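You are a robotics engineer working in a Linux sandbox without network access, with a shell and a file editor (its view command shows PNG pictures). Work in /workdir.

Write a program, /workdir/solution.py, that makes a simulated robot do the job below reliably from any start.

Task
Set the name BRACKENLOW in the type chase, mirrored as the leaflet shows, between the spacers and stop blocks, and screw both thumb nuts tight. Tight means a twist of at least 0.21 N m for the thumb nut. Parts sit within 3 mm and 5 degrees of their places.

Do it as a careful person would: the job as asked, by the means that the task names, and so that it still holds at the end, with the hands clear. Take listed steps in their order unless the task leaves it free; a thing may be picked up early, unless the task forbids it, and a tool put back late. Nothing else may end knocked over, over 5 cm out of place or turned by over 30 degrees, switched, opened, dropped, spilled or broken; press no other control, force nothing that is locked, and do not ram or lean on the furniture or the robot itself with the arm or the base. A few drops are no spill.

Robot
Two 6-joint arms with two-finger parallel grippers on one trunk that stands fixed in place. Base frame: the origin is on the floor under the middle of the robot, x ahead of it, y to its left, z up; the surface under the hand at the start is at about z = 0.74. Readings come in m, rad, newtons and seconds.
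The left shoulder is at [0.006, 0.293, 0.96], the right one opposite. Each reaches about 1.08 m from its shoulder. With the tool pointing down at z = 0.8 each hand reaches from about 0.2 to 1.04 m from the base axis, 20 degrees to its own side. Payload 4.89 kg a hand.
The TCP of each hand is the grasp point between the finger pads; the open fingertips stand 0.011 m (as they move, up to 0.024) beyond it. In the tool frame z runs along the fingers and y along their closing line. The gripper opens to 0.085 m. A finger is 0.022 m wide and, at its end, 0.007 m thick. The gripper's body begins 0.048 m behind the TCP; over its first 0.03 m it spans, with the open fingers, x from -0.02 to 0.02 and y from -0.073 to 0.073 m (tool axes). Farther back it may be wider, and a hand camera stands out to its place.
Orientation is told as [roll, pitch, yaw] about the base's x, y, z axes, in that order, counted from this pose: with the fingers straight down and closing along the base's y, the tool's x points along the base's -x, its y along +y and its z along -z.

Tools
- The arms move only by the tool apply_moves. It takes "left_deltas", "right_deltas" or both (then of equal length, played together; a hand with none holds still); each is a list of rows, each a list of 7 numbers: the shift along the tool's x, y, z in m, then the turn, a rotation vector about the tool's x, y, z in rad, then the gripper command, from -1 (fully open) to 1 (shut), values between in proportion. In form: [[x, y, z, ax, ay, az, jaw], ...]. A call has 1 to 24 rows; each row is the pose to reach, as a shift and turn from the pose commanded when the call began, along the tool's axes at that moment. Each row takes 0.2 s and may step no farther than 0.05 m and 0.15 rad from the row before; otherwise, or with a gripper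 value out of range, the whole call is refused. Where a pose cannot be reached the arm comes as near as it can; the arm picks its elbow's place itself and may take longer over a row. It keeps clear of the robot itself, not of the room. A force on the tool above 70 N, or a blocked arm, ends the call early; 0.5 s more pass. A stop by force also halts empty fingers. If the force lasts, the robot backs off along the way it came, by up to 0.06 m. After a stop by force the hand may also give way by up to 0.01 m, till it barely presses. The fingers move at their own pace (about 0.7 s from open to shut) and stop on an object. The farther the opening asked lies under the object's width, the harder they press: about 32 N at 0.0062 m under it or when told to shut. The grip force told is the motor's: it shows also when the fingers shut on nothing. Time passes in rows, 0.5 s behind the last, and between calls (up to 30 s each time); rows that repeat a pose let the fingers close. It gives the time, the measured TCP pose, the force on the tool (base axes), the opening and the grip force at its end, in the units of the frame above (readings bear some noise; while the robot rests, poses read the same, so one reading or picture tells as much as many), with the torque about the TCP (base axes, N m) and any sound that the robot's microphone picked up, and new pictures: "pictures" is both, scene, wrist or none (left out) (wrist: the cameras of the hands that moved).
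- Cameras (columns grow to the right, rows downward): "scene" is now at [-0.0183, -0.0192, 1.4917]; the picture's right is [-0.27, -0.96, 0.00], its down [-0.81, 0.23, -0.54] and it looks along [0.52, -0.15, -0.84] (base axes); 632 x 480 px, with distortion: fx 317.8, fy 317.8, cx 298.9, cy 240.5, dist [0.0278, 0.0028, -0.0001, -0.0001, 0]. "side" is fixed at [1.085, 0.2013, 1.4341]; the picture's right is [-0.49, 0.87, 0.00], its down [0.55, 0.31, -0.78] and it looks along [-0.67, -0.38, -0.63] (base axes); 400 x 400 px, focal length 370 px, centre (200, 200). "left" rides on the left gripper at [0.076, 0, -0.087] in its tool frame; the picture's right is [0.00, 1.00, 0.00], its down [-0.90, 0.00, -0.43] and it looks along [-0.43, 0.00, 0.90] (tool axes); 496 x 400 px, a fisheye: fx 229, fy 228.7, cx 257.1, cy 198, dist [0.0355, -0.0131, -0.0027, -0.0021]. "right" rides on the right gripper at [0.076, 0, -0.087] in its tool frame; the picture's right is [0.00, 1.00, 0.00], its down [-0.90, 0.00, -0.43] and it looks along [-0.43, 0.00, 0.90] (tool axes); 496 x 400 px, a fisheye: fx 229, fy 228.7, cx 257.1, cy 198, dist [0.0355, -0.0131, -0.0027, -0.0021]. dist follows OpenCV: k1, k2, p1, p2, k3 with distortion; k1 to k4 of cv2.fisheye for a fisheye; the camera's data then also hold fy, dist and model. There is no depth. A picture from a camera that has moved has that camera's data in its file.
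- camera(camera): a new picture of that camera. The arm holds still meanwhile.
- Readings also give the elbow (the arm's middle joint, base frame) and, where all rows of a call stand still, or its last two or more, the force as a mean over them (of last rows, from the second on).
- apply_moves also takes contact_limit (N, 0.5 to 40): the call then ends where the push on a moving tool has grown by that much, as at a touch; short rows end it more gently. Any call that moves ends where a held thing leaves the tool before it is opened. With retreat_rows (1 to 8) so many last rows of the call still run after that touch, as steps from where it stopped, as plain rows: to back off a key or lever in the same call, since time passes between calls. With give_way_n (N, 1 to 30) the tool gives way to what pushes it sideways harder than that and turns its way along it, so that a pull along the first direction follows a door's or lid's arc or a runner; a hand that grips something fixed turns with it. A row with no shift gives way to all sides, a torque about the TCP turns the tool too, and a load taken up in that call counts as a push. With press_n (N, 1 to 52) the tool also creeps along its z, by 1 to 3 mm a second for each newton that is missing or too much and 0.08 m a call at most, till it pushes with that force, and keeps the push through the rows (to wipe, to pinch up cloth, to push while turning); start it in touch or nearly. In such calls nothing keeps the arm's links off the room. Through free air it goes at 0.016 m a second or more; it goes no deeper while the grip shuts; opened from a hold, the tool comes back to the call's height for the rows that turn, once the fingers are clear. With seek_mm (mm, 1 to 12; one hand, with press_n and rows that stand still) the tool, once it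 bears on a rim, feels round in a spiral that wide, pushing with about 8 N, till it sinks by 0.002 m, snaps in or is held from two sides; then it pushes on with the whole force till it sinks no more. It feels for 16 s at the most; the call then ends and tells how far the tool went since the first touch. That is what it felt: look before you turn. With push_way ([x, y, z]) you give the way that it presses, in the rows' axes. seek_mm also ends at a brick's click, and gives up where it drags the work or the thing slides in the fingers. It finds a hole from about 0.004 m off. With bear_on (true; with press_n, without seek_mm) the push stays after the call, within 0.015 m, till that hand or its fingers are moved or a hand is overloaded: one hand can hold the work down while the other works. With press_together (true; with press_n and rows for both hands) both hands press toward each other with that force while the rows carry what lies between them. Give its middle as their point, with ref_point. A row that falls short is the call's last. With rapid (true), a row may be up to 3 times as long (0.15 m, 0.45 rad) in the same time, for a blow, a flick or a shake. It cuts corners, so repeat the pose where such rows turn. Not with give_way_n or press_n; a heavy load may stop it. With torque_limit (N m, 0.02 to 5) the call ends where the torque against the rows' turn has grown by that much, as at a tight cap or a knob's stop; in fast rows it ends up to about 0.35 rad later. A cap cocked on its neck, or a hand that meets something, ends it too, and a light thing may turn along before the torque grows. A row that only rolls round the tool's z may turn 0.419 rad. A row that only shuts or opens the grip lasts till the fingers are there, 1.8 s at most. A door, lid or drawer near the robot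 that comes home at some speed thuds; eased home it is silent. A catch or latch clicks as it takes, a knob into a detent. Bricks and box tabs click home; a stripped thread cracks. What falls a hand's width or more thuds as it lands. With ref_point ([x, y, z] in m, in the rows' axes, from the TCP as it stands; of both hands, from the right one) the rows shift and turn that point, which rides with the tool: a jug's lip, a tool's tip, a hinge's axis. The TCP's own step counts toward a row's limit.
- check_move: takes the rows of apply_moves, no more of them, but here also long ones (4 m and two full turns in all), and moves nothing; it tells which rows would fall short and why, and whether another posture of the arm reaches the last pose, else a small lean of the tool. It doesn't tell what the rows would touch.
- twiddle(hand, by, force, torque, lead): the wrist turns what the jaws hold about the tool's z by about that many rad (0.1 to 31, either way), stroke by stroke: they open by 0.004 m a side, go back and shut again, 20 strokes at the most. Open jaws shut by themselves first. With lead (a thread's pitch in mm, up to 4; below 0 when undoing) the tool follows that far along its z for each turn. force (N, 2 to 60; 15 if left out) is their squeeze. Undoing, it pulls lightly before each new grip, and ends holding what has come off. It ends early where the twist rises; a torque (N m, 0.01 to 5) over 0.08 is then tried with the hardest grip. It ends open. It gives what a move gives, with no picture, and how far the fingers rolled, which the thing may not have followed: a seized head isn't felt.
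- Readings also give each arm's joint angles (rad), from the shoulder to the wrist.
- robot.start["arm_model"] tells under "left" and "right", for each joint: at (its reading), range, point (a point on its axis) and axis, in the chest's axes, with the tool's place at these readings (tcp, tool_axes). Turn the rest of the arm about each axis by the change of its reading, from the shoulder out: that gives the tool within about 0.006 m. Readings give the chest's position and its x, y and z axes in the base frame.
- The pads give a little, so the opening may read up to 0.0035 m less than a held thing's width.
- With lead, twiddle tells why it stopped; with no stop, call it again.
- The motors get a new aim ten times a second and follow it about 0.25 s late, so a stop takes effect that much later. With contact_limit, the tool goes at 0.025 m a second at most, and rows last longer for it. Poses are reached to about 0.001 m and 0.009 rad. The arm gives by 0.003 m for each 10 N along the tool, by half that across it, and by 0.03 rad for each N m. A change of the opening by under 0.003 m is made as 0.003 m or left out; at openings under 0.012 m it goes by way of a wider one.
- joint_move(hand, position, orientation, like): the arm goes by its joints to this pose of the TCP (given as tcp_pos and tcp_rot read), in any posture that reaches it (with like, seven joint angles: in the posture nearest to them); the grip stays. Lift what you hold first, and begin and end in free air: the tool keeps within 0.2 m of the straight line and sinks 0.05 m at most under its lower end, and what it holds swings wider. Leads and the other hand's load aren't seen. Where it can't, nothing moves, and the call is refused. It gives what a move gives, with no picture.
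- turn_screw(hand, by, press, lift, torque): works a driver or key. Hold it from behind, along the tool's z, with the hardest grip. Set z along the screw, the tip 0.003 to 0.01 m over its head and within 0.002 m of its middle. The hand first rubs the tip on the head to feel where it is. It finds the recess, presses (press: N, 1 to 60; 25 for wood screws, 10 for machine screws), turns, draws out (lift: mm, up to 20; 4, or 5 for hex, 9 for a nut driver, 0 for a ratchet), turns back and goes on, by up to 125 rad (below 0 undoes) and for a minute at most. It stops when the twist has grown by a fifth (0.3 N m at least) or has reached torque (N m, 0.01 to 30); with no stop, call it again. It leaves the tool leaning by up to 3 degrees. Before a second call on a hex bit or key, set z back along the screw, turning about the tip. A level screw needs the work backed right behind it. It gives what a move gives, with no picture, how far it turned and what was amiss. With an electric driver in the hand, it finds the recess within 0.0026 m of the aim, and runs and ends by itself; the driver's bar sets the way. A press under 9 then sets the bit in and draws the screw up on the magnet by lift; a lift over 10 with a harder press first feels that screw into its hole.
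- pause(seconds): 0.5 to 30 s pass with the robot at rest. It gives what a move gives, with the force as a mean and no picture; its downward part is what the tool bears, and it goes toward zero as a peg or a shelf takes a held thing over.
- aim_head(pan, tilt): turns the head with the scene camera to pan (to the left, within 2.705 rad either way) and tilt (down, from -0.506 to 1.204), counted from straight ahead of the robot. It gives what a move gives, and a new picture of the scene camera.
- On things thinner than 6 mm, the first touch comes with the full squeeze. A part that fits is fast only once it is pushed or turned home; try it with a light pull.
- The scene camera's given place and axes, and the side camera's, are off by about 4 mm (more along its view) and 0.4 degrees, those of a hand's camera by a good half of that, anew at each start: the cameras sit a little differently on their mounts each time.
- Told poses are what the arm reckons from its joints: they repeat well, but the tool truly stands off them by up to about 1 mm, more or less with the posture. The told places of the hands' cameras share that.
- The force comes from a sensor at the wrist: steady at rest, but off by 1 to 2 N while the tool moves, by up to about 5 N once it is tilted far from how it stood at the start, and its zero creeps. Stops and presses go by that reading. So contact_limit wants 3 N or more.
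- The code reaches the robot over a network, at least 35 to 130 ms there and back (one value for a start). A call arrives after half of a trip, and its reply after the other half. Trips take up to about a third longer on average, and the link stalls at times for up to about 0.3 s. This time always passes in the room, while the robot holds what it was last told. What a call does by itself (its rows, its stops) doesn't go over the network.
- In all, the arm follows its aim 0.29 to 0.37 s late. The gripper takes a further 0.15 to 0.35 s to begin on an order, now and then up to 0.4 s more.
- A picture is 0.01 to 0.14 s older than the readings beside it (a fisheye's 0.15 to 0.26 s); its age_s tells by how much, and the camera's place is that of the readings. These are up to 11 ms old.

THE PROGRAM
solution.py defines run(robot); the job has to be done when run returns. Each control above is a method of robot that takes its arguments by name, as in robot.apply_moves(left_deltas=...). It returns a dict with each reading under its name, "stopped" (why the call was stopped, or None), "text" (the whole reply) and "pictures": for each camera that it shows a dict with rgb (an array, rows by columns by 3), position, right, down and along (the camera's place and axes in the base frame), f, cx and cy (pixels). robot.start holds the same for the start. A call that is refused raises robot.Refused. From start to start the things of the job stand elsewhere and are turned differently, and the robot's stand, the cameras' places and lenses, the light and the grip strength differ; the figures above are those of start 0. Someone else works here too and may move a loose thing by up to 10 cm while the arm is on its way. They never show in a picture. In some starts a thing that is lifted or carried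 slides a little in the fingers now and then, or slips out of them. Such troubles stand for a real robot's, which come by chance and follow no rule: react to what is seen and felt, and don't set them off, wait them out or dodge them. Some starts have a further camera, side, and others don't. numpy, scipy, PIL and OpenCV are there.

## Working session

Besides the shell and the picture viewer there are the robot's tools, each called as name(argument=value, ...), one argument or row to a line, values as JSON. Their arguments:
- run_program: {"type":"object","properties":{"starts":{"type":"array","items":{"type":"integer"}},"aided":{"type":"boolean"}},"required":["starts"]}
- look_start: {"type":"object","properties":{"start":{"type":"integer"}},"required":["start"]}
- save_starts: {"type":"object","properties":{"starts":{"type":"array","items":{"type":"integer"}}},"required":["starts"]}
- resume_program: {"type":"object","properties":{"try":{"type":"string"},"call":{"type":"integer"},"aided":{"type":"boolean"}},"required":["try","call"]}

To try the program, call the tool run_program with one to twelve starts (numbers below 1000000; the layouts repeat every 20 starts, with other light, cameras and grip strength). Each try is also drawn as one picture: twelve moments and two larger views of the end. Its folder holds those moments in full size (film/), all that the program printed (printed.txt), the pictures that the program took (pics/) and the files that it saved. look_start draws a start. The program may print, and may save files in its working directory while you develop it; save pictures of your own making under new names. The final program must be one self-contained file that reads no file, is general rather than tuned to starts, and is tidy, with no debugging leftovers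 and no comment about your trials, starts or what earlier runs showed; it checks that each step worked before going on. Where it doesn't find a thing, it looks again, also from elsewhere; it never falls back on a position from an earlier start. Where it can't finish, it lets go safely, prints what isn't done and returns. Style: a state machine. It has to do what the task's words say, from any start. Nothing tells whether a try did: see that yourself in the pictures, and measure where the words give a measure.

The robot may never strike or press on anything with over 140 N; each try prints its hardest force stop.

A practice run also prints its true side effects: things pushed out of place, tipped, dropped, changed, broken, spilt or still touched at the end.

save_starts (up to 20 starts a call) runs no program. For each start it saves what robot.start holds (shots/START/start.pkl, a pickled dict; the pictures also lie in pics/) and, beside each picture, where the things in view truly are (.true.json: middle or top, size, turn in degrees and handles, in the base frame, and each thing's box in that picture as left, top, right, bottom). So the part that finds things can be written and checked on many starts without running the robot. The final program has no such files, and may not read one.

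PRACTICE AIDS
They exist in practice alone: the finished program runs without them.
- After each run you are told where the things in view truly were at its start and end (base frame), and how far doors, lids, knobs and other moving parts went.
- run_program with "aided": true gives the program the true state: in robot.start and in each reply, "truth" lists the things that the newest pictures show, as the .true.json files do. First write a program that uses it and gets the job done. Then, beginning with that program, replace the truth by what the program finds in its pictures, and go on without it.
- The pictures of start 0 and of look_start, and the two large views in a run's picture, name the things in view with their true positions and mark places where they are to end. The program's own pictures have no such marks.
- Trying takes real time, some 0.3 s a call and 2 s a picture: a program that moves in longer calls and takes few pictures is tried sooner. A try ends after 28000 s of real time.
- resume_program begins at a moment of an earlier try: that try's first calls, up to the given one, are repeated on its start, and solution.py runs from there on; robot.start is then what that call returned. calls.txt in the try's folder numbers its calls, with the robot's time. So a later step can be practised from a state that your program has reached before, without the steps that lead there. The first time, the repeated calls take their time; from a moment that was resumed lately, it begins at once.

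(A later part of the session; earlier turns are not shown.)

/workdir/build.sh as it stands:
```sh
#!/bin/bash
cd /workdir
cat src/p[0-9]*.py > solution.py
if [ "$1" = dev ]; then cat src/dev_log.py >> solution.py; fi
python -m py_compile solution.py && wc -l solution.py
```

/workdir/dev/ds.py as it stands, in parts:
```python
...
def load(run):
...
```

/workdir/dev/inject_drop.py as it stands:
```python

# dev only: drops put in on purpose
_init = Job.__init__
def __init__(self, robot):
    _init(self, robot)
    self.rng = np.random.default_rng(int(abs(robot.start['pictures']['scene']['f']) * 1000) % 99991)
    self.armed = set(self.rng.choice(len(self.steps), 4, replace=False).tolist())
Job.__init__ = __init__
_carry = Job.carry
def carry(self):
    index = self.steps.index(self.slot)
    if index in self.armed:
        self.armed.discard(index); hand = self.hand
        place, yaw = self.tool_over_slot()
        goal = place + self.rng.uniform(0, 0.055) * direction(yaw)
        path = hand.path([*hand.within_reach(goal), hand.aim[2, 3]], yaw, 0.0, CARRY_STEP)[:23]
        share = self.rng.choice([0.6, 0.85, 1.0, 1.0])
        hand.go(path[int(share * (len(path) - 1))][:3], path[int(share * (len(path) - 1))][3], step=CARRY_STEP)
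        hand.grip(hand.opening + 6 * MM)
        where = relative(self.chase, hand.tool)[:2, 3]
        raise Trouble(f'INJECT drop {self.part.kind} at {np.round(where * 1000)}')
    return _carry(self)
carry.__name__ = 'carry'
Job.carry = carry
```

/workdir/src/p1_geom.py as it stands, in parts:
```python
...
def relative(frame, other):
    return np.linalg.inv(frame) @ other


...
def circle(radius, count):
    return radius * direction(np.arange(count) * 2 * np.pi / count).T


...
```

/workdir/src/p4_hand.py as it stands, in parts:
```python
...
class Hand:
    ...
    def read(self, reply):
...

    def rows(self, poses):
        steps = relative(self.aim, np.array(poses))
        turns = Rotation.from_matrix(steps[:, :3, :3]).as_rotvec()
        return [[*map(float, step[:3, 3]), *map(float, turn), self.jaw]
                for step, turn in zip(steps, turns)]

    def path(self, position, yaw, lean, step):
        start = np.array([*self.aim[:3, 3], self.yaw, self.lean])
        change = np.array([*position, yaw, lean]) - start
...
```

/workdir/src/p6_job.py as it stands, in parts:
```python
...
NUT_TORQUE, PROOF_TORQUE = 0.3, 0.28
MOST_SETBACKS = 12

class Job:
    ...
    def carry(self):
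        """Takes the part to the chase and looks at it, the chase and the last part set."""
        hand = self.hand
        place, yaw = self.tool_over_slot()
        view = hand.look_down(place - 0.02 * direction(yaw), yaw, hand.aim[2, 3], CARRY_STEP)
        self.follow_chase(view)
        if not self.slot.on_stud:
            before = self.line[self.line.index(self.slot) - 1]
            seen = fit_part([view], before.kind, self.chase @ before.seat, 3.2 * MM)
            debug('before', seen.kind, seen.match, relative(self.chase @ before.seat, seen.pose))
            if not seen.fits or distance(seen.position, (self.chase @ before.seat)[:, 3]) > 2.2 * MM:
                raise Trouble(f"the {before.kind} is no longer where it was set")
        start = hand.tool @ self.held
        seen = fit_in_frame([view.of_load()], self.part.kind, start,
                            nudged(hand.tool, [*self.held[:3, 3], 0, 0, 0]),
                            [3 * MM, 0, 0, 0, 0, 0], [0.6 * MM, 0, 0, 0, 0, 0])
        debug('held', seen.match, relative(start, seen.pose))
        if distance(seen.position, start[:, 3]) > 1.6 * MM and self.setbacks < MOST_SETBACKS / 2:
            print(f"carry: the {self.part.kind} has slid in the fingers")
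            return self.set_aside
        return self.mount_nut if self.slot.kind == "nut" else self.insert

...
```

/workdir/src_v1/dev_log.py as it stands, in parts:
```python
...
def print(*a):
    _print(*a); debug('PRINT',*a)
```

```bash
cd /workdir && cat src/p37_hunt.py; cat dev/rep.py; cat dev/ends.py
```

```text
# ---------------------------------------------------------------- finding fallen parts

QUARTER_TURNS = nudged(np.eye(4), np.c_[np.zeros((24, 3)), Rotation.create_group("O").as_rotvec()])
HUNT_REACH = 35 * MM


class Relief:
    """The heights of all that stands on the mat, on a grid of millimetres."""

    CELLS = 800

    def __init__(self, mat, chase, obstacles):
        self.mat, self.corner = mat, mat - self.CELLS / 2 * MM
        heights = np.zeros((self.CELLS, self.CELLS), np.float32)
        body, *others = chase_obstacles(chase)
        pocket = laid_out(chase, rectangle(POCKET_LENGTH, POCKET_WIDTH)), FLOOR
        for outline, top in [body, pocket] + sorted(others + obstacles, key=lambda other: other[1]):
            cv2.fillConvexPoly(heights, np.int32((outline - self.corner) / MM * 16), top, shift=4)
        self.least = cv2.erode(heights, np.ones((5, 5)))
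        self.most = np.maximum(cv2.dilate(heights, np.ones((3, 3))), MM)

    def under(self, grid, points):
        cells = np.clip(np.int32((points[..., :2] - self.corner) / MM + 0.5), 0, self.CELLS - 1)
        return grid[cells[..., 1], cells[..., 0]]

    def hovering(self, poses, points):
        """How far a body with these points could sink from each pose."""
        points = transform(poses, points)
        return (points[..., 2] - self.under(self.least, points)).min(-1)

    def clears(self, points):
        """Whether all points stay above the things on the mat and in front of the leaflet."""
        beyond = self.mat[1] - MAT_HALF[1] - LEAFLET_GAP - points[:, 1]
        leaflet = np.minimum(beyond * LEAFLET_SLOPE, LEAFLET_TOP)
        return bool((points[:, 2] - np.maximum(self.under(self.most, points), leaflet) > MM).all())

    def free_spots(self, hands, near):
        """Places on the mat, first those with room all round and in reach, close to a point."""
        spots = plane_grid(pose([*self.mat, 0]), *(MAT_HALF - 0.04), 0.015).reshape(-1, 3)[:, :2]
        rooms = cv2.distanceTransform(np.uint8(self.most < 2 * MM), cv2.DIST_L2, 5) * MM

        def merit(spot):
            reached = sum(hand.reaches(spot + step) for hand in hands for step in circle(0.015, 4))
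            return 10 * min(self.under(rooms, spot), 0.045) + 0.1 * reached - distance(spot, near)

        return sorted(spots[self.under(rooms, spots) > 0.025], key=merit, reverse=True)


def stuff_of(kind, view):
    """Which pixels have a colour that a part of this kind can have."""
    red, blue = np.moveaxis(tint(view.rgb), -1, 0)
    if kind in NAME:
        likely = (red - blue > 0.2) & (red < 0.45) | (view.rgb[..., 0] > 235)
    else:
        likely = (np.abs(red - blue) < 0.22) & (greenness(view.rgb) < 0.06)
    return cv2.GaussianBlur(np.float32(likely), (0, 0), 1)


def facing(view, points, normals):
    """How squarely a view sees faces; zero where it only grazes them."""
    sight = view.camera[:3, 3] - points
    return np.clip((sight * normals).sum(-1) / np.linalg.norm(sight, axis=-1) - 0.2, 0, 0.3)


def type_face(views, box):
    """Which way a letter's face points: it is the rough side, or else the hidden one."""

    def roughness(turn):
        frame, half = box.pose @ turn, np.abs(SIZES[box.kind] @ turn[:3, :3]) / 2
        face = plane_grid(frame @ pose([0, 0, half[2] - 0.7 * MM]), *(half[:2] - 4 * MM), 2 * MM)
        weights = [facing(view, face.mean((0, 1)), frame[:3, 2]) for view in views]
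        if sum(weights) < 0.05:
            return 0.1 - 0.1 * frame[2, 2]
        lights = [view.flat(view.colour[..., 0], face)[0] for view in views]
        return np.average([sum(np.abs(np.diff(light, axis=axis)).mean() for axis in (0, 1))
                           for light in lights], weights=weights)

    return (box.pose @ max(QUARTER_TURNS, key=roughness))[:3, 2]


def squared_up(part):
    """The part set exactly level if it nearly is, and in the plainest of its equal poses."""
    frame = part.pose.copy()
    if part.kind in ("block", "spacer") and frame[2, 2] < 0:
        frame = nudged(frame, [0, 0, 0, np.pi, 0, 0])
    if part.kind == "nut":
        frame = frame @ pose(yaw=np.arctan2(frame[2, 1], frame[2, 0]))
    steepest = frame[:3, np.abs(frame[2, :3]).argmax()]
    if abs(steepest[2]) > 0.99:
        tilt = Rotation.from_rotvec(np.cross(steepest, [0, 0, np.sign(steepest[2])]))
        frame[:3, :3] = tilt.as_matrix() @ frame[:3, :3]
    part = Part(part.kind, frame, part.match)
    if part.bottom < 3 * MM:
        frame[2, 3] = part.half_height
    return part


class Hunt:
    """A search in views from all sides for a part that may lie any way up and on anything."""

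    def __init__(self, views, kind, relief):
        self.views, self.kind, self.relief = views, kind, relief
        self.solid = Solid(part_edges(kind), 6 * MM)
        core = np.array(list(itertools.product(np.linspace(-0.35, 0.35, 6), repeat=3))) * SIZES[kind]
        core = core[np.hypot(*core[:, :2].T) > HOLE_RADII.get(kind, 0)]
        self.body = np.r_[self.solid.points, core]
        self.stuffs = [stuff_of(kind, view) for view in views]
        self.random = np.random.default_rng(0)

    def likeness(self, poses, width=1.2):
        """How well the edges show, less a little for hovering and much for a wrong colour."""
        inner = transform(poses, 0.8 * self.solid.points)
        upper = inner[..., 2] > poses[:, None, 2, 3] + 3 * MM
        edges = filled = total = 0
        for view, stuff in zip(self.views, self.stuffs):
            contrast, weight = self.solid.contrasts(view, poses, width)
            edges += (contrast * weight).sum(-1)
            total += weight.sum(-1)
            filled += (sample(stuff, view.project(inner)) * upper).sum(-1) / upper.sum(-1)
        return (edges / np.maximum(total, 12 * len(self.views))
                - 0.6 * np.maximum(0.85 - filled / len(self.views), 0)
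                - 4 * self.relief.hovering(poses, self.body))

    def legibility(self, poses):
        """How well the letter reads in each pose; neutral where its face is turned away."""
        weights = np.array([facing(view, poses[:, :3, 3], poses[:, :3, 2]) for view in self.views])
        scores = np.array([GLYPH_MODELS[self.kind].score(view, poses) for view in self.views])
        return (weights * scores).sum(0) / (weights.sum(0) + 0.01)

    def settled(self, poses, share=1.0):
        """The poses lifted out of what they sink into, and a share of them let down on it."""
        hovering = self.relief.hovering(poses, self.body)
        poses[:, 2, 3] -= hovering * ((hovering < 0) | (self.random.random(len(poses)) < share))
        return poses

    def climb(self, score, poses, stages):
        """Lets the best poses take random steps uphill; each stage is (survivors, step size)."""
        poses = self.settled(poses, 0.5)
        values = np.concatenate([score(poses[i:i + 1000]) for i in range(0, len(poses), 1000)])
        for survivors, size in stages:
            order = np.argsort(-values)[:survivors]
            poses, values = poses[order], values[order]
            for _ in range(16):
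                steps = self.random.normal(size=(len(poses), 6)) * np.repeat([size, size / 0.014], 3)
                steps *= self.random.random(steps.shape) < 0.5
                moved = self.settled(nudged(poses, steps), 0.6)
                found = score(moved)
                poses[found > values], values = moved[found > values], np.maximum(found, values)
        return poses[np.argsort(-values)]

    def near(self, spot, count=6000):
        """The best fit near a spot."""
        level = nudged(np.eye(4), np.outer(self.random.random(count), [0, 0, 0, 0, 0, np.pi]))
        poses = np.r_[level @ self.random.choice(QUARTER_TURNS, count), level]
        poses[count:, :3, :3] = Rotation.random(count, self.random).as_matrix()
        poses[:, :2, 3] = spot[:2] + self.random.uniform(-HUNT_REACH, HUNT_REACH, (2 * count, 2))
        poses = self.climb(lambda poses: self.likeness(poses, 3), poses,
                           [(400, 3 * MM), (150, 2 * MM), (60, 1.2 * MM)])
        fine = [(192, 1.2 * MM), (96, MM), (40, 0.6 * MM), (10, 0.3 * MM)]
        poses = self.climb(self.likeness, (poses[:8, None] @ QUARTER_TURNS).reshape(-1, 4, 4), fine)
        match = float(self.likeness(poses[:1])[0])
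        if self.kind in NAME:
            face = type_face(self.views, Part(self.kind, poses[0]))

            def score(poses):
                return (self.likeness(poses) + 0.06 * np.maximum(poses[:, :3, 2] @ face, 0)
                        + 0.3 * np.maximum(self.legibility(poses) - 0.3, 0))

            poses = self.climb(score, np.repeat(poses[0] @ QUARTER_TURNS, 8, 0), fine)
            if poses[0, 2, 2] > 0.95:
                match = min(match, float(self.legibility(poses[:1])[0]) - 0.15)
        return squared_up(Part(self.kind, poses[0], match))
import sys,re,pickle,numpy as np
sys.path.insert(0,'/workdir/dev')
W=dict(zip("BRACKENLOW",(18.9, 19.9, 21.6, 18.1, 20.8, 16.8, 22.5, 15.5, 23.5, 27.9)))
def final(run):
    log=pickle.load(open(f'/workdir/runs/{run}/log.pkl','rb'))
    return log
if __name__=='__main__':
    for run in sys.argv[2:]:
        print('==',run)
        for l in open(f'/workdir/runs/{run}/debug.txt'):
            if re.search(sys.argv[1],l): print(l.rstrip()[:200])
import sys,glob,cv2,numpy as np,os
ims=[]
for run in sys.argv[1:]:
    f=sorted(glob.glob(run+'/film/*.png'))[-1]; im=cv2.imread(f)
    h,w=im.shape[:2]; im=cv2.resize(im[int(h*.1):int(h*.8),int(w*.25):int(w*.85)],(260,230))
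    cv2.putText(im,os.path.basename(run),(3,14),0,0.45,(0,255,255),1); ims.append(im)
while len(ims)%6: ims.append(np.zeros_like(ims[0]))
cv2.imwrite('/workdir/v/ends.png',np.vstack([np.hstack(ims[i:i+6]) for i in range(0,len(ims),6)]))
```

```bash
cd /workdir && python - <<'E'
import re
p='src/p4_hand.py'; s=open(p).read()
s=s.replace('''    def rows(self, poses):
        steps = relative(self.aim, np.array(poses))
        turns = Rotation.from_matrix(steps[:, :3, :3]).as_rotvec()
''','''    def rows(self, poses):
        """Poses as shifts and turns from the aim; a turn goes on growing past a half circle."""
        steps = relative(self.aim, np.array(poses))
        turns = Rotation.from_matrix(steps[:, :3, :3]).as_rotvec()
        for before, turn in zip(turns, turns[1:]):
            if np.linalg.norm(turn - before) > np.pi:
                turn *= 1 - 2 * np.pi / np.linalg.norm(turn)
''')
open(p,'w').write(s)
p='src/p6_job.py'; s=open(p).read()
s=s.replace('MOST_SETBACKS = 12','MOST_SETBACKS = 20')
s=s.replace('self.setbacks < MOST_SETBACKS / 2','self.setbacks < MOST_SETBACKS / 3')
open(p,'w').write(s)
E
ls runs | tail -20; python dev/rep.py 'PRINT|grip|aside|hunt' 022_start12 | head -70; grep -n check_move runs/022_start12/calls.txt | head -40
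```

```text
017_start37
017_start39
018_start3
019_start21
019_start22
019_start24
019_start25
019_start26
019_start27
019_start29
019_start30
019_start31
019_start43
020_start3
021_start3
022_start12
022_start16
022_start2
022_start3
022_start7
== 022_start12
#33 grip 0.0253 0.0250 [0.2, -0.7, 0.9] [0.0007, -0.0, -0.0001] True 0.0000 0.0000 0.1572
#48 grip 0.0253 0.0250 [0.0, 0.0, 0.6] [-0.0004, -0.0, -0.0001] True 0.0000 0.0000 0.2860
#66 grip 0.0253 0.0250 [0.4, -0.3, 0.4] [0.0002, 0.0002, 0.0003] True 0.0000 0.0000 0.2924
#69 PRINT carry: the spacer has slid in the fingers
#71 PRINT set_aside: the part has slipped out of the right hand
#89 hunt [0.6252, -0.2116, 0.0905] spacer 0.5424 [664.2 -182.8 9.9 | 0 0 -2955]
#114 grip 0.0253 0.0250 [-0.1, -0.5, 0.4] [-0.0001, -0.0001, 0.0004] True 0.0000 0.0000 1.4896
#134 grip 0.0253 0.0250 [0.0, -0.7, 0.9] [-0.0, 0.0004, -0.0001] True 0.0000 0.0000 0.1783
#151 grip 0.0253 0.0250 [-0.1, 0.5, 0.6] [0.0003, 0.0, -0.0001] True 0.0000 0.0000 0.5134
#167 grip 0.0253 0.0250 [0.3, 0.1, 0.7] [0.0002, -0.0, 0.0001] True 0.0000 0.0000 0.2000
#170 PRINT carry: INJECT drop L at [73.  0.]
#188 hunt [0.5139, -0.1797, 0.0891] L 0.6202 [516.8 -175.8 43.0 | 0 0 3129]
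#194 grip 0.0253 0.0250 [0.1, 0.0, 0.3] [0.0001, 0.0003, 0.0004] False 0.0000 -0.0000 2.3804
#201 aside [0.5221, -0.2632, 0.0347] 0.8341 -0.0000 [0.0002, 0.0, 0.0001] [0.1, -0.2, 1.3] [522.3 -263.2 11.6 | 0 -0 -2310]
#211 hunt [0.5223, -0.2632, 0.0116] L 0.6206 [522.1 -263.2 11.7 | 0 0 -2300]
#220 grip 0.0253 0.0250 [-0.1, -0.8, 0.8] [-0.0, 0.0003, -0.0005] True 0.0000 0.0000 0.3959
#237 grip 0.0253 0.0250 [0.1, -0.3, 0.9] [0.0001, -0.0007, 0.0009] True 0.0000 0.0000 0.2814
#240 PRINT carry: INJECT drop N at [52.  0.]
#258 hunt [0.4933, -0.1811, 0.0893] N 0.2304 [506.5 -180.9 43.4 | 1370 -1096 1370]
#266 hunt [0.4675, -0.183, 0.0] N 0.2237 [505.6 -182.1 42.7 | -1232 -1194 -1232]
#274 hunt [0.5206, -0.1791, 0.0] N 0.2418 [512.1 -180.2 42.7 | 1127 1260 -1127]
#282 hunt [0.5055, -0.2588, 0.02] N 0.6762 [505.5 -259.8 12.5 | 309 -2062 -2062]
#289 grip 0.0224 0.0225 [-1.2, 0.1, 0.9] [-0.0002, -0.0003, 0.0001] False -0.5000 1.0000 5.7145
#298 aside [0.507, -0.2435, 0.0251] 1.5708 1.0000 [-0.0, -0.0006, -0.0004] [-0.7, 1.6, 2.3] [507.0 -263.9 11.7 | 0 0 -0]
#309 hunt [0.507, -0.2639, 0.0117] N 0.6252 [506.8 -263.1 11.7 | -0 0 -10]
#319 grip 0.0253 0.0250 [0.2, -0.4, 0.7] [0.0008, -0.0005, 0.0002] True 0.0000 0.0000 2.9940
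#339 grip 0.0253 0.0250 [-0.2, -0.5, 0.9] [0.0004, 0.0002, -0.0003] True 0.0000 0.0000 0.4488
#342 PRINT carry: INJECT drop E at [26.  0.]
#360 hunt [0.4667, -0.183, 0.0902] E 0.6162 [469.9 -181.3 43.0 | 0 -0 -3140]
#366 grip 0.0253 0.0250 [-0.2, -0.2, 0.3] [0.0002, -0.0002, 0.0002] False 0.0000 0.0000 2.3797
#370 PRINT set_aside: the part has slipped out of the right hand
#388 hunt [0.465, -0.1333, 0.0899] E 0.6854 [460.7 -106.2 8.4 | 1413 -1063 1413]
#395 grip 0.0253 0.0250 [-1.3, -0.4, 1.1] [0.0003, 0.0001, -0.0001] False -0.5000 1.0000 7.4411
#402 aside [0.469, -0.0792, 0.0222] 1.2208 1.0000 [-0.0001, -0.0005, -0.0002] [0.2, 2.2, 2.9] [461.9 -98.9 11.7 | 0 -0 1220]
#413 hunt [0.4619, -0.0989, 0.0117] E 0.6361 [462.1 -98.7 11.7 | 0 -0 1227]
#423 grip 0.0253 0.0250 [-0.6, -0.2, 0.8] [0.0001, 0.0, 0.0003] True 0.0000 0.0000 0.8790
#439 grip 0.0253 0.0250 [-1.0, -0.5, 0.6] [-0.0004, 0.0005, 0.0] True 0.0000 0.0000 0.9321
#440 PRINT pick: the part has slipped out of the right hand
#458 hunt [0.6404, -0.0971, 0.0893] K 0.6873 [650.5 -82.8 10.4 | -749 1438 749]
#488 grip 0.0253 0.0250 [-0.2, -0.3, 0.3] [0.0, 0.0004, 0.0001] False 0.0000 -0.0001 22.4999
#494 aside [0.6421, -0.0981, 0.0319] 1.0874 -0.0001 [0.0004, -0.0005, -0.0] [-0.4, 0.1, 1.5] [642.4 -98.9 10.4 | -845 1400 845]
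#504 hunt [0.6424, -0.0989, 0.0104] K 0.6852 [642.5 -98.5 10.4 | -843 1401 843]
#534 grip 0.0253 0.0250 [-0.9, 0.0, 1.0] [0.0001, -0.0003, -0.0004] False 0.0000 -0.0000 22.5424
#540 aside [0.642, -0.0984, 0.0315] 1.0874 -0.0000 [0.0001, 0.0001, -0.0001] [-0.3, 0.0, 0.9] [642.1 -98.1 10.4 | -845 1400 845]
#550 hunt [0.6421, -0.0981, 0.0104] K 0.6869 [642.0 -98.3 10.4 | -840 1402 840]
#580 grip 0.0253 0.0250 [-0.6, 0.4, 0.9] [0.0002, -0.0001, 0.0001] False 0.0000 -0.0000 22.5409
#586 aside [0.6419, -0.0984, 0.0319] 1.0874 -0.0000 [0.0003, -0.0002, 0.0001] [-0.2, 0.5, 1.0] [642.2 -98.6 10.4 | -849 1399 849]
#596 hunt [0.6422, -0.0986, 0.0104] K 0.6855 [642.1 -98.7 10.4 | -842 1402 842]
#626 grip 0.0253 0.0250 [0.1, -0.3, 1.0] [0.0005, -0.0001, -0.0002] False 0.0000 -0.0000 22.5418
#632 aside [0.6421, -0.0982, 0.0316] 1.0874 -0.0000 [0.0002, 0.0004, -0.0001] [-0.7, -0.8, 1.6] [642.2 -97.9 10.4 | -846 1400 846]
#642 hunt [0.6422, -0.0979, 0.0104] K 0.6848 [642.0 -97.7 10.4 | -846 1400 846]
#672 grip 0.0253 0.0250 [0.2, 0.1, 0.3] [0.0001, 0.0001, -0.0003] False 0.0000 -0.0000 22.5431
#678 aside [0.6421, -0.0981, 0.0315] 1.0874 -0.0000 [0.0, -0.0003, 0.0001] [-0.6, -0.3, 1.4] [642.1 -98.6 10.4 | -847 1399 847]
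#688 hunt [0.6421, -0.0986, 0.0104] K 0.6859 [642.2 -98.8 10.4 | -834 1405 834]
#718 grip 0.0253 0.0250 [-0.1, -0.1, 0.7] [0.0005, 0.0001, 0.0004] False 0.0000 -0.0000 22.5388
#724 aside [0.6421, -0.0981, 0.0322] 1.0874 -0.0000 [0.0002, -0.0001, 0.0] [-0.2, 0.0, 0.9] [642.2 -98.5 10.4 | -845 1400 845]
#734 hunt [0.6422, -0.0985, 0.0104] K 0.6839 [642.1 -98.5 10.4 | -837 1404 837]
#764 grip 0.0253 0.0250 [-0.4, -0.4, 1.0] [-0.0, -0.0001, 0.0003] False 0.0000 -0.0000 22.5400
#770 aside [0.642, -0.0984, 0.0321] 1.0874 -0.0000 [0.0005, 0.0001, -0.0002] [-0.8, -0.2, 1.3] [642.6 -98.2 10.4 | -846 1400 846]
#780 hunt [0.6426, -0.0982, 0.0104] K 0.6867 [642.3 -98.1 10.4 | -843 1401 843]
#810 grip 0.0253 0.0250 [-0.1, -0.2, 1.3] [-0.0, 0.0, 0.0003] False 0.0000 -0.0000 22.5419
#816 aside [0.642, -0.0983, 0.0321] 1.0874 -0.0000 [0.0005, -0.0001, 0.0003] [-0.4, -0.2, 1.2] [642.5 -98.4 10.4 | -842 1402 842]
#826 hunt [0.6425, -0.0984, 0.0104] K 0.6871 [642.3 -98.0 10.4 | -852 1397 852]
#856 grip 0.0231 0.0233 [-0.7, -0.8, 0.1] [0.0005, -0.0003, -0.0005] False 0.0000 -0.0000 22.5411
#861 PRINT set_aside: the part has slipped out of the right hand
#880 hunt [0.6424, -0.0978, 0.0548] K 0.6881 [642.3 -98.9 10.4 | -1955 476 1955]
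#887 grip 0.0253 0.0250 [-1.5, -0.5, 0.4] [0.0004, -0.0001, -0.0003] False -0.5000 1.0000 5.5446
#894 aside [0.627, -0.0806, 0.0236] 1.5708 1.0000 [-0.0001, 0.0005, -0.0002] [-1.3, 1.4, 2.0] [626.9 -97.8 11.7 | 0 0 -1571]
#905 hunt [0.6269, -0.0978, 0.0117] K 0.6267 [626.8 -97.3 11.7 | 0 -0 -1587]
28:28 83.3 s check_move
43:43 114.6 s check_move
61:61 150.4 s check_move
70:70 167.4 s check_move
109:109 272.9 s check_move
129:129 317.6 s check_move
146:146 352.6 s check_move
162:162 384.5 s check_move
189:189 447.2 s check_move
197:197 460.4 s check_move
215:215 507.2 s check_move
232:232 539.8 s check_move
283:283 692.1 s check_move
293:293 711.1 s check_move
314:314 769.1 s check_move
334:334 813.2 s check_move
361:361 878.4 s check_move
369:369 891.7 s check_move
389:389 943.1 s check_move
398:398 958.3 s check_move
418:418 1013.9 s check_move
434:434 1049.1 s check_move
459:459 1110.6 s check_move
460:460 1110.7 s check_move
461:461 1110.8 s check_move
462:462 1111.0 s check_move
463:463 1111.1 s check_move
464:464 1111.2 s check_move
465:465 1111.4 s check_move
466:466 1111.5 s check_move
467:467 1111.6 s check_move
468:468 1111.8 s check_move
469:469 1111.9 s check_move
470:470 1112.0 s check_move
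471:471 1112.2 s check_move
472:472 1112.3 s check_move
473:473 1112.4 s check_move
474:474 1112.5 s check_move
475:475 1112.7 s check_move
476:476 1112.8 s check_moveException ignored on flushing sys.stdout:
BrokenPipeError: [Errno 32] Broken pipe
```

```bash
cd /workdir && ./build.sh dev && cat dev/inject_drop.py >> solution.py && df -h . | tail -1 && du -sh runs
```

```text
1741 solution.py
/dev/vda        252G  7.2G   74G   9% /
5.7G	runs
```

run_program(
  starts=[12,16,8,14],
  aided=true,
)

```text
start 12: the program ran to its end; ended at 1740 s after 606 calls; force stops 0; side effects: none; picture: runs/023_start12/film.png
truly, at the start (base frame, m): type chase middle [0.445, -0.238, 0.765], turned -176.0 degrees; brass letter w middle [0.471, -0.051, 0.755], turned -146.0 degrees; brass letter o middle [0.584, -0.09, 0.755], turned 86.0 degrees; brass letter l middle [0.633, -0.161, 0.755], turned -175.0 degrees; brass letter n middle [0.255, -0.087, 0.755], turned -162.0 degrees; brass letter e middle [0.304, -0.057, 0.755], turned 166.0 degrees; brass letter k middle [0.64, -0.1, 0.755], turned 55.0 degrees; brass letter c middle [0.616, -0.032, 0.755], turned 178.0 degrees; brass letter a middle [0.371, -0.024, 0.755], turned 168.0 degrees; brass letter r middle [0.519, -0.046, 0.755], turned 179.0 degrees; brass letter b middle [0.523, -0.105, 0.755], turned -62.0 degrees; silver spacer middle [0.381, -0.072, 0.753], turned -28.0 degrees; black stop block middle [0.507, -0.271, 0.755], turned -173.0 degrees; silver spacer middle [0.389, -0.114, 0.753], turned 178.0 degrees; black stop block middle [0.368, -0.254, 0.755], turned 179.0 degrees; thumb nut middle [0.649, -0.232, 0.75], turned -177.0 degrees
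truly, at the end (base frame, m): type chase middle [0.445, -0.239, 0.765], turned -176.0 degrees; brass letter w middle [0.531, -0.179, 0.763], turned -176.0 degrees; brass letter o middle [0.506, -0.181, 0.763], turned 4.0 degrees; brass letter l middle [0.485, -0.182, 0.763], turned -175.0 degrees; brass letter n middle [0.466, -0.184, 0.763], turned -176.0 degrees; brass letter e middle [0.446, -0.185, 0.763], turned -176.0 degrees; brass letter k middle [0.427, -0.187, 0.763], turned -176.0 degrees; brass letter c middle [0.408, -0.188, 0.763], turned -176.0 degrees; brass letter a middle [0.388, -0.19, 0.763], turned -176.0 degrees; brass letter r middle [0.367, -0.191, 0.763], turned -176.0 degrees; brass letter b middle [0.347, -0.193, 0.763], turned -175.0 degrees; silver spacer middle [0.331, -0.194, 0.761], turned 5.0 degrees; black stop block middle [0.573, -0.176, 0.763], turned -176.0 degrees; silver spacer middle [0.551, -0.178, 0.761], turned -176.0 degrees; black stop block middle [0.309, -0.196, 0.763], turned -175.0 degrees; thumb nut middle [0.574, -0.176, 0.782], turned -138.0 degrees
carry: INJECT drop L at [73.  0.]
carry: INJECT drop N at [52. -0.]
carry: INJECT drop E at [26.  0.]
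carry: INJECT drop A at [-36.  74.]
The name is set and locked.
cpu 91.7

start 16: the program ran to its end; ended at 1536 s after 575 calls; force stops 0; side effects: none; picture: runs/023_start16/film.png
truly, at the start (base frame, m): type chase middle [0.445, -0.248, 0.765], turned -180.0 degrees; brass letter w middle [0.449, -0.065, 0.755], turned -164.0 degrees; brass letter o middle [0.57, -0.127, 0.755], turned -174.0 degrees; brass letter l middle [0.583, -0.04, 0.755], turned -164.0 degrees; brass letter n middle [0.4, -0.033, 0.755], turned -161.0 degrees; brass letter e middle [0.326, -0.087, 0.755], turned -97.0 degrees; brass letter k middle [0.62, -0.136, 0.755], turned 157.0 degrees; brass letter c middle [0.625, -0.049, 0.755], turned -166.0 degrees; brass letter a middle [0.249, -0.105, 0.755], turned -151.0 degrees; brass letter r middle [0.5, -0.028, 0.755], turned 178.0 degrees; brass letter b middle [0.544, -0.066, 0.755], turned 167.0 degrees; silver spacer middle [0.364, -0.102, 0.753], turned -180.0 degrees; black stop block middle [0.545, -0.261, 0.755], turned -150.0 degrees; silver spacer middle [0.467, -0.121, 0.753], turned 179.0 degrees; black stop block middle [0.269, -0.204, 0.755], turned -164.0 degrees; thumb nut middle [0.642, -0.263, 0.75], turned 31.0 degrees
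truly, at the end (base frame, m): type chase middle [0.445, -0.248, 0.765], turned 180.0 degrees; brass letter w middle [0.536, -0.195, 0.763], turned -180.0 degrees; brass letter o middle [0.51, -0.195, 0.763], turned 180.0 degrees; brass letter l middle [0.49, -0.195, 0.763], turned 180.0 degrees; brass letter n middle [0.471, -0.195, 0.763], turned 180.0 degrees; brass letter e middle [0.451, -0.195, 0.763], turned 180.0 degrees; brass letter k middle [0.432, -0.195, 0.763], turned 180.0 degrees; brass letter c middle [0.412, -0.194, 0.763], turned 180.0 degrees; brass letter a middle [0.392, -0.194, 0.763], turned 180.0 degrees; brass letter r middle [0.371, -0.195, 0.763], turned 180.0 degrees; brass letter b middle [0.351, -0.195, 0.763], turned -180.0 degrees; silver spacer middle [0.335, -0.195, 0.761], turned -179.0 degrees; black stop block middle [0.578, -0.195, 0.763], turned 0.0 degrees; silver spacer middle [0.556, -0.195, 0.761], turned -180.0 degrees; black stop block middle [0.312, -0.194, 0.763], turned -180.0 degrees; thumb nut middle [0.578, -0.195, 0.782], turned 64.0 degrees
carry: INJECT drop block at [122. -26.]
pick: the part has slipped out of the right hand
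carry: INJECT drop K at [28. -0.]
carry: INJECT drop R at [ 0. 66.]
carry: INJECT drop spacer at [-73.   0.]
The name is set and locked.
cpu 57.0

start 8: the program ran to its end; ended at 675 s after 377 calls; force stops 0; side effects: none; picture: runs/023_start8/film.png
truly, at the start (base frame, m): type chase middle [0.445, -0.348, 0.765], turned -180.0 degrees; brass letter w middle [0.444, -0.163, 0.755], turned 160.0 degrees; brass letter o middle [0.575, -0.228, 0.755], turned 165.0 degrees; brass letter l middle [0.557, -0.145, 0.755], turned -169.0 degrees; brass letter n middle [0.353, -0.142, 0.755], turned 152.0 degrees; brass letter e middle [0.291, -0.18, 0.755], turned 160.0 degrees; brass letter k middle [0.643, -0.204, 0.755], turned -153.0 degrees; brass letter c middle [0.631, -0.133, 0.755], turned 170.0 degrees; brass letter a middle [0.255, -0.266, 0.755], turned 93.0 degrees; brass letter r middle [0.502, -0.136, 0.755], turned 172.0 degrees; brass letter b middle [0.51, -0.195, 0.755], turned 161.0 degrees; silver spacer middle [0.379, -0.197, 0.753], turned 169.0 degrees; black stop block middle [0.573, -0.343, 0.755], turned -165.0 degrees; silver spacer middle [0.336, -0.228, 0.753], turned -164.0 degrees; black stop block middle [0.337, -0.371, 0.755], turned -147.0 degrees; thumb nut middle [0.634, -0.323, 0.75], turned 172.0 degrees
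truly, at the end (base frame, m): type chase middle [0.445, -0.348, 0.765], turned -180.0 degrees; brass letter w middle [0.444, -0.163, 0.755], turned 160.0 degrees; brass letter o middle [0.573, -0.224, 0.755], turned 168.0 degrees; brass letter l middle [0.557, -0.145, 0.755], turned -169.0 degrees; brass letter n middle [0.353, -0.142, 0.755], turned 152.0 degrees; brass letter e middle [0.291, -0.18, 0.755], turned 160.0 degrees; brass letter k middle [0.643, -0.204, 0.755], turned -153.0 degrees; brass letter c middle [0.631, -0.133, 0.755], turned 170.0 degrees; brass letter a middle [0.255, -0.266, 0.755], turned 93.0 degrees; brass letter r middle [0.502, -0.136, 0.755], turned 172.0 degrees; brass letter b middle [0.51, -0.195, 0.755], turned 161.0 degrees; silver spacer middle [0.379, -0.197, 0.753], turned 169.0 degrees; black stop block middle [0.632, -0.246, 0.755], turned -40.0 degrees; silver spacer middle [0.336, -0.228, 0.753], turned -164.0 degrees; black stop block middle [0.337, -0.371, 0.755], turned -147.0 degrees; thumb nut middle [0.634, -0.323, 0.75], turned 172.0 degrees
carry: INJECT drop block at [136.  14.]
Not in place: block, block, spacer, W, O, L, N, E, K, C, A, R, B, spacer, nut, nut
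cpu 30.1

start 14: the program ran to its end; ended at 1543 s after 579 calls; force stops 0; side effects: none; picture: runs/023_start14/film.png
truly, at the start (base frame, m): type chase middle [0.448, -0.226, 0.765], turned -179.0 degrees; brass letter w middle [0.479, -0.056, 0.755], turned 170.0 degrees; brass letter o middle [0.583, -0.09, 0.755], turned 146.0 degrees; brass letter l middle [0.569, -0.039, 0.755], turned -170.0 degrees; brass letter n middle [0.384, -0.08, 0.755], turned -169.0 degrees; brass letter e middle [0.248, -0.143, 0.755], turned 175.0 degrees; brass letter k middle [0.645, -0.155, 0.755], turned 173.0 degrees; brass letter c middle [0.636, -0.04, 0.755], turned 143.0 degrees; brass letter a middle [0.271, -0.051, 0.755], turned -171.0 degrees; brass letter r middle [0.632, -0.093, 0.755], turned -58.0 degrees; brass letter b middle [0.531, -0.055, 0.755], turned 164.0 degrees; silver spacer middle [0.517, -0.101, 0.753], turned 167.0 degrees; black stop block middle [0.555, -0.266, 0.755], turned 163.0 degrees; silver spacer middle [0.435, -0.071, 0.753], turned -162.0 degrees; black stop block middle [0.345, -0.258, 0.755], turned 168.0 degrees; thumb nut middle [0.64, -0.25, 0.75], turned -175.0 degrees
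truly, at the end (base frame, m): type chase middle [0.448, -0.226, 0.765], turned -179.0 degrees; brass letter w middle [0.538, -0.172, 0.763], turned -180.0 degrees; brass letter o middle [0.512, -0.172, 0.763], turned -179.0 degrees; brass letter l middle [0.492, -0.173, 0.763], turned -179.0 degrees; brass letter n middle [0.473, -0.173, 0.763], turned -179.0 degrees; brass letter e middle [0.453, -0.173, 0.763], turned -179.0 degrees; brass letter k middle [0.434, -0.173, 0.763], turned -179.0 degrees; brass letter c middle [0.415, -0.174, 0.763], turned -179.0 degrees; brass letter a middle [0.395, -0.174, 0.763], turned -179.0 degrees; brass letter r middle [0.374, -0.174, 0.763], turned -179.0 degrees; brass letter b middle [0.353, -0.175, 0.763], turned -179.0 degrees; silver spacer middle [0.558, -0.172, 0.761], turned -180.0 degrees; black stop block middle [0.58, -0.171, 0.763], turned -180.0 degrees; silver spacer middle [0.336, -0.176, 0.761], turned -178.0 degrees; black stop block middle [0.314, -0.176, 0.763], turned -179.0 degrees; thumb nut middle [0.58, -0.171, 0.782], turned -131.0 degrees
carry: INJECT drop block at [163.  -1.]
carry: INJECT drop W at [92.  0.]
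carry: INJECT drop C at [30. 22.]
pick: the part has slipped out of the right hand
carry: INJECT drop spacer at [-79.   0.]
The name is set and locked.
cpu 66.0
```

```bash
cd /workdir && python dev/rep.py '.' 023_start8 | cut -c1-220 | tail -50; cut -d' ' -f4- runs/023_start8/calls.txt | sort | uniq -c; tail -5 runs/023_start8/calls.txt
```

```text
#136 look block 0.5460 [-0.1 -0.5 0.0 | -0 -0 -13]
#142 grip 0.0320 0.0320 [0.2, 0.4, 1.0] [-0.0, -0.0006, -0.0002] False 0.0000 0.0000 2.5389
#148 aside [0.6307, -0.2461, 0.0348] 0.8551 0.0000 [-0.0002, -0.0004, 0.0001] [0.3, 1.0, 1.4] [630.8 -246.2 12.0 | -0 0 -718]
#151 look block 0.5479 [-0.2 -0.3 0.0 | 0 0 -13]
#157 grip 0.0320 0.0320 [-0.1, 0.6, 0.9] [0.0001, 0.0004, -0.0002] False 0.0000 0.0000 2.5391
#163 aside [0.6312, -0.2456, 0.0348] 0.8551 0.0000 [0.0005, 0.0002, 0.0004] [1.0, 0.3, 0.6] [631.5 -245.6 12.0 | 0 0 -718]
#166 look block 0.5291 [0.1 0.5 -0.0 | 0 -0 -17]
#172 grip 0.0320 0.0320 [0.5, 0.7, 1.0] [-0.0, 0.0, -0.0] False 0.0000 0.0000 2.5374
#178 aside [0.631, -0.2458, 0.035] 0.8551 0.0000 [-0.0001, 0.0003, 0.0002] [0.0, 0.1, 1.4] [630.9 -245.5 12.0 | -0 0 -714]
#181 look block 0.5375 [0.1 0.1 0.0 | 0 0 -31]
#187 grip 0.0320 0.0320 [-0.1, 0.3, 1.0] [-0.0003, -0.0003, 0.0002] False 0.0000 -0.0000 2.5345
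#193 aside [0.6307, -0.2461, 0.0352] 0.8551 -0.0000 [0.0002, -0.0002, 0.0001] [-0.1, 0.5, 1.1] [631.2 -246.0 12.0 | -0 0 -714]
#196 look block 0.5478 [-0.0 -0.5 0.0 | 0 0 -16]
#202 grip 0.0320 0.0320 [0.1, 0.0, 1.8] [-0.0002, -0.0002, 0.0001] False 0.0000 0.0000 2.5394
#208 aside [0.6308, -0.246, 0.0351] 0.8551 0.0000 [0.0004, -0.0002, 0.0003] [0.1, 0.9, 1.2] [631.4 -246.0 12.0 | -0 -0 -714]
#211 look block 0.5405 [0.2 0.1 -0.0 | -0 -0 -4]
#217 grip 0.0320 0.0320 [0.0, 0.3, 0.4] [-0.0001, 0.0002, -0.0003] False 0.0000 0.0000 2.5429
#223 aside [0.6311, -0.2457, 0.0347] 0.8551 0.0000 [0.0003, 0.0002, -0.0] [0.5, -0.3, 1.1] [631.3 -245.6 12.0 | -0 0 -714]
#226 look block 0.5421 [-0.4 0.3 0.0 | 0 0 -2]
#232 grip 0.0320 0.0320 [0.7, 0.4, 1.1] [-0.0003, -0.0002, 0.0003] False 0.0000 -0.0000 2.5431
#238 aside [0.6308, -0.246, 0.0353] 0.8551 -0.0000 [0.0001, 0.0001, -0.0002] [0.0, -0.1, 1.1] [631.1 -245.7 12.0 | -0 0 -714]
#241 look block 0.5367 [-0.2 0.2 0.0 | 0 0 -24]
#247 grip 0.0320 0.0320 [0.4, 0.5, 1.7] [0.0001, 0.0002, 0.0005] False 0.0000 -0.0000 2.5365
#253 aside [0.6311, -0.2456, 0.0355] 0.8551 -0.0000 [0.0005, -0.0006, 0.0] [0.0, 1.3, 1.7] [631.5 -246.4 12.0 | -0 0 -719]
#256 look block 0.5594 [0.0 -0.6 0.0 | 0 0 -22]
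#262 grip 0.0320 0.0320 [0.2, 0.7, 1.0] [-0.0003, 0.0002, 0.0] False 0.0000 -0.0000 2.5363
#268 aside [0.631, -0.2458, 0.035] 0.8551 -0.0000 [0.0006, 0.0002, -0.0003] [0.1, 1.0, 0.7] [631.6 -245.5 12.0 | 0 0 -717]
#271 look block 0.5351 [-0.2 -0.2 -0.0 | 0 0 -28]
#277 grip 0.0320 0.0320 [0.0, 0.6, 0.5] [-0.0003, -0.0007, -0.0] False 0.0000 -0.0000 2.5345
#283 aside [0.6306, -0.2463, 0.035] 0.8551 -0.0000 [0.0003, -0.0001, 0.0001] [-0.4, 0.9, 1.6] [631.3 -245.9 12.0 | 0 0 -719]
#286 look block 0.5477 [0.0 -0.2 0.0 | 0 0 -16]
#292 grip 0.0320 0.0320 [-0.6, 1.1, 0.7] [-0.0002, 0.0003, 0.0001] False 0.0000 -0.0000 2.5376
#298 aside [0.6311, -0.2457, 0.0351] 0.8551 -0.0000 [0.0002, -0.0001, -0.0001] [-0.7, 0.7, 1.2] [631.2 -245.9 12.0 | -0 0 -716]
#301 look block 0.5306 [-0.1 -0.1 0.0 | 0 0 -10]
#307 grip 0.0320 0.0320 [-0.1, 0.4, 0.8] [-0.0001, 0.0, -0.0002] False 0.0000 -0.0000 2.5405
#313 aside [0.6309, -0.2459, 0.0348] 0.8551 -0.0000 [0.0002, -0.0, 0.0002] [-0.8, 1.0, 1.4] [631.1 -245.9 12.0 | -0 0 -716]
#316 look block 0.5418 [-0.1 0.3 0.0 | 0 0 -5]
#322 grip 0.0320 0.0320 [-0.1, 0.8, 1.1] [0.0, -0.0001, -0.0003] False 0.0000 0.0000 2.5415
#328 aside [0.631, -0.2457, 0.0347] 0.8551 0.0000 [0.0001, -0.0003, -0.0] [-0.1, 0.3, 0.6] [631.2 -246.1 12.0 | -0 -0 -716]
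#331 look block 0.5436 [-0.1 -0.1 0.0 | -0 0 -6]
#337 grip 0.0320 0.0320 [0.0, 0.9, 1.1] [0.0002, -0.0001, 0.0001] False 0.0000 -0.0000 2.5416
#343 aside [0.6311, -0.2457, 0.0351] 0.8551 -0.0000 [0.0002, -0.0001, -0.0001] [-0.8, 0.4, 0.9] [631.2 -245.8 12.0 | 0 0 -716]
#346 look block 0.5482 [-0.1 -0.2 -0.0 | 0 -0 -7]
#352 grip 0.0320 0.0320 [0.2, 0.9, 0.6] [0.0003, 0.0005, 0.0002] False 0.0000 0.0000 2.5413
#358 aside [0.6313, -0.2454, 0.0353] 0.8551 0.0000 [-0.0001, 0.0001, -0.0002] [-0.7, 1.2, 1.3] [630.8 -245.7 12.0 | -0 0 -716]
#361 look block 0.5325 [-0.1 0.3 0.0 | 0 0 -13]
#367 grip 0.0320 0.0320 [0.1, 0.1, 0.1] [0.0001, -0.0001, 0.0001] False 0.0000 0.0000 2.5393
#373 aside [0.631, -0.2458, 0.0351] 0.8551 0.0000 [0.0005, -0.0003, 0.0002] [0.1, -0.1, 0.7] [631.5 -246.0 12.0 | 0 0 -710]
#377 PRINT Not in place: block, block, spacer, W, O, L, N, E, K, C, A, R, B, spacer, nut, nut
#377 PRINT cpu 30.1000
    336 apply_moves
     41 check_move
373 664.6 s apply_moves
374 666.0 s apply_moves
375 667.6 s apply_moves
376 672.1 s apply_moves
377 674.8 s apply_moves
```

```bash
cd /workdir && python - <<'E'
import pickle,numpy as np
log=pickle.load(open('runs/023_start8/log.pkl','rb'))
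n=0
for i,e in enumerate(log):
    if e['name']=='check_move':
        print(i,list(e['kw'])[0],np.round(list(e['kw'].values())[0][-1],3).tolist(),e['reply']['text'][:230].replace('\n',' '))
        n+=1
        if n>14: break
E
```

```text
28 right_deltas [0.055, 0.0, 0.055, 0.0, 0.0, 0.018, -1.0] every row is in reach
35 right_deltas [0.137, -0.073, 0.055, -0.0, -0.0, -2.219, 1.0] every row is in reach
43 right_deltas [0.055, -0.0, 0.054, 0.0, 0.0, 0.008, 0.059] every row is in reach
78 right_deltas [0.017, 0.091, 0.057, 0.829, 0.09, 3.247, -1.0] every row is in reach
89 right_deltas [0.018, 0.001, 0.066, 1.658, -0.318, -3.036, 1.0] every row is in reach
107 right_deltas [0.055, 0.0, 0.055, 0.0, 0.0, 0.028, -1.0] every row is in reach
114 right_deltas [0.001, -0.0, 0.055, -0.0, 0.0, 0.332, 1.0] every row is in reach
122 right_deltas [0.056, -0.0, 0.055, 0.0, 0.0, 0.028, 0.059] every row is in reach
129 right_deltas [0.0, 0.0, 0.055, 0.0, 0.0, -0.029, 1.0] every row is in reach
137 right_deltas [0.056, -0.0, 0.055, 0.0, 0.0, 0.013, 0.059] every row is in reach
144 right_deltas [0.0, 0.0, 0.055, 0.0, 0.0, -0.015, 1.0] every row is in reach
152 right_deltas [0.056, 0.0, 0.055, 0.0, 0.0, 0.013, 0.059] every row is in reach
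159 right_deltas [-0.001, -0.0, 0.055, 0.0, 0.0, -0.015, 1.0] every row is in reach
167 right_deltas [0.055, -0.0, 0.055, 0.0, 0.0, 0.017, 0.059] every row is in reach
174 right_deltas [0.001, 0.0, 0.055, 0.0, 0.0, -0.019, 1.0] every row is in reach
```

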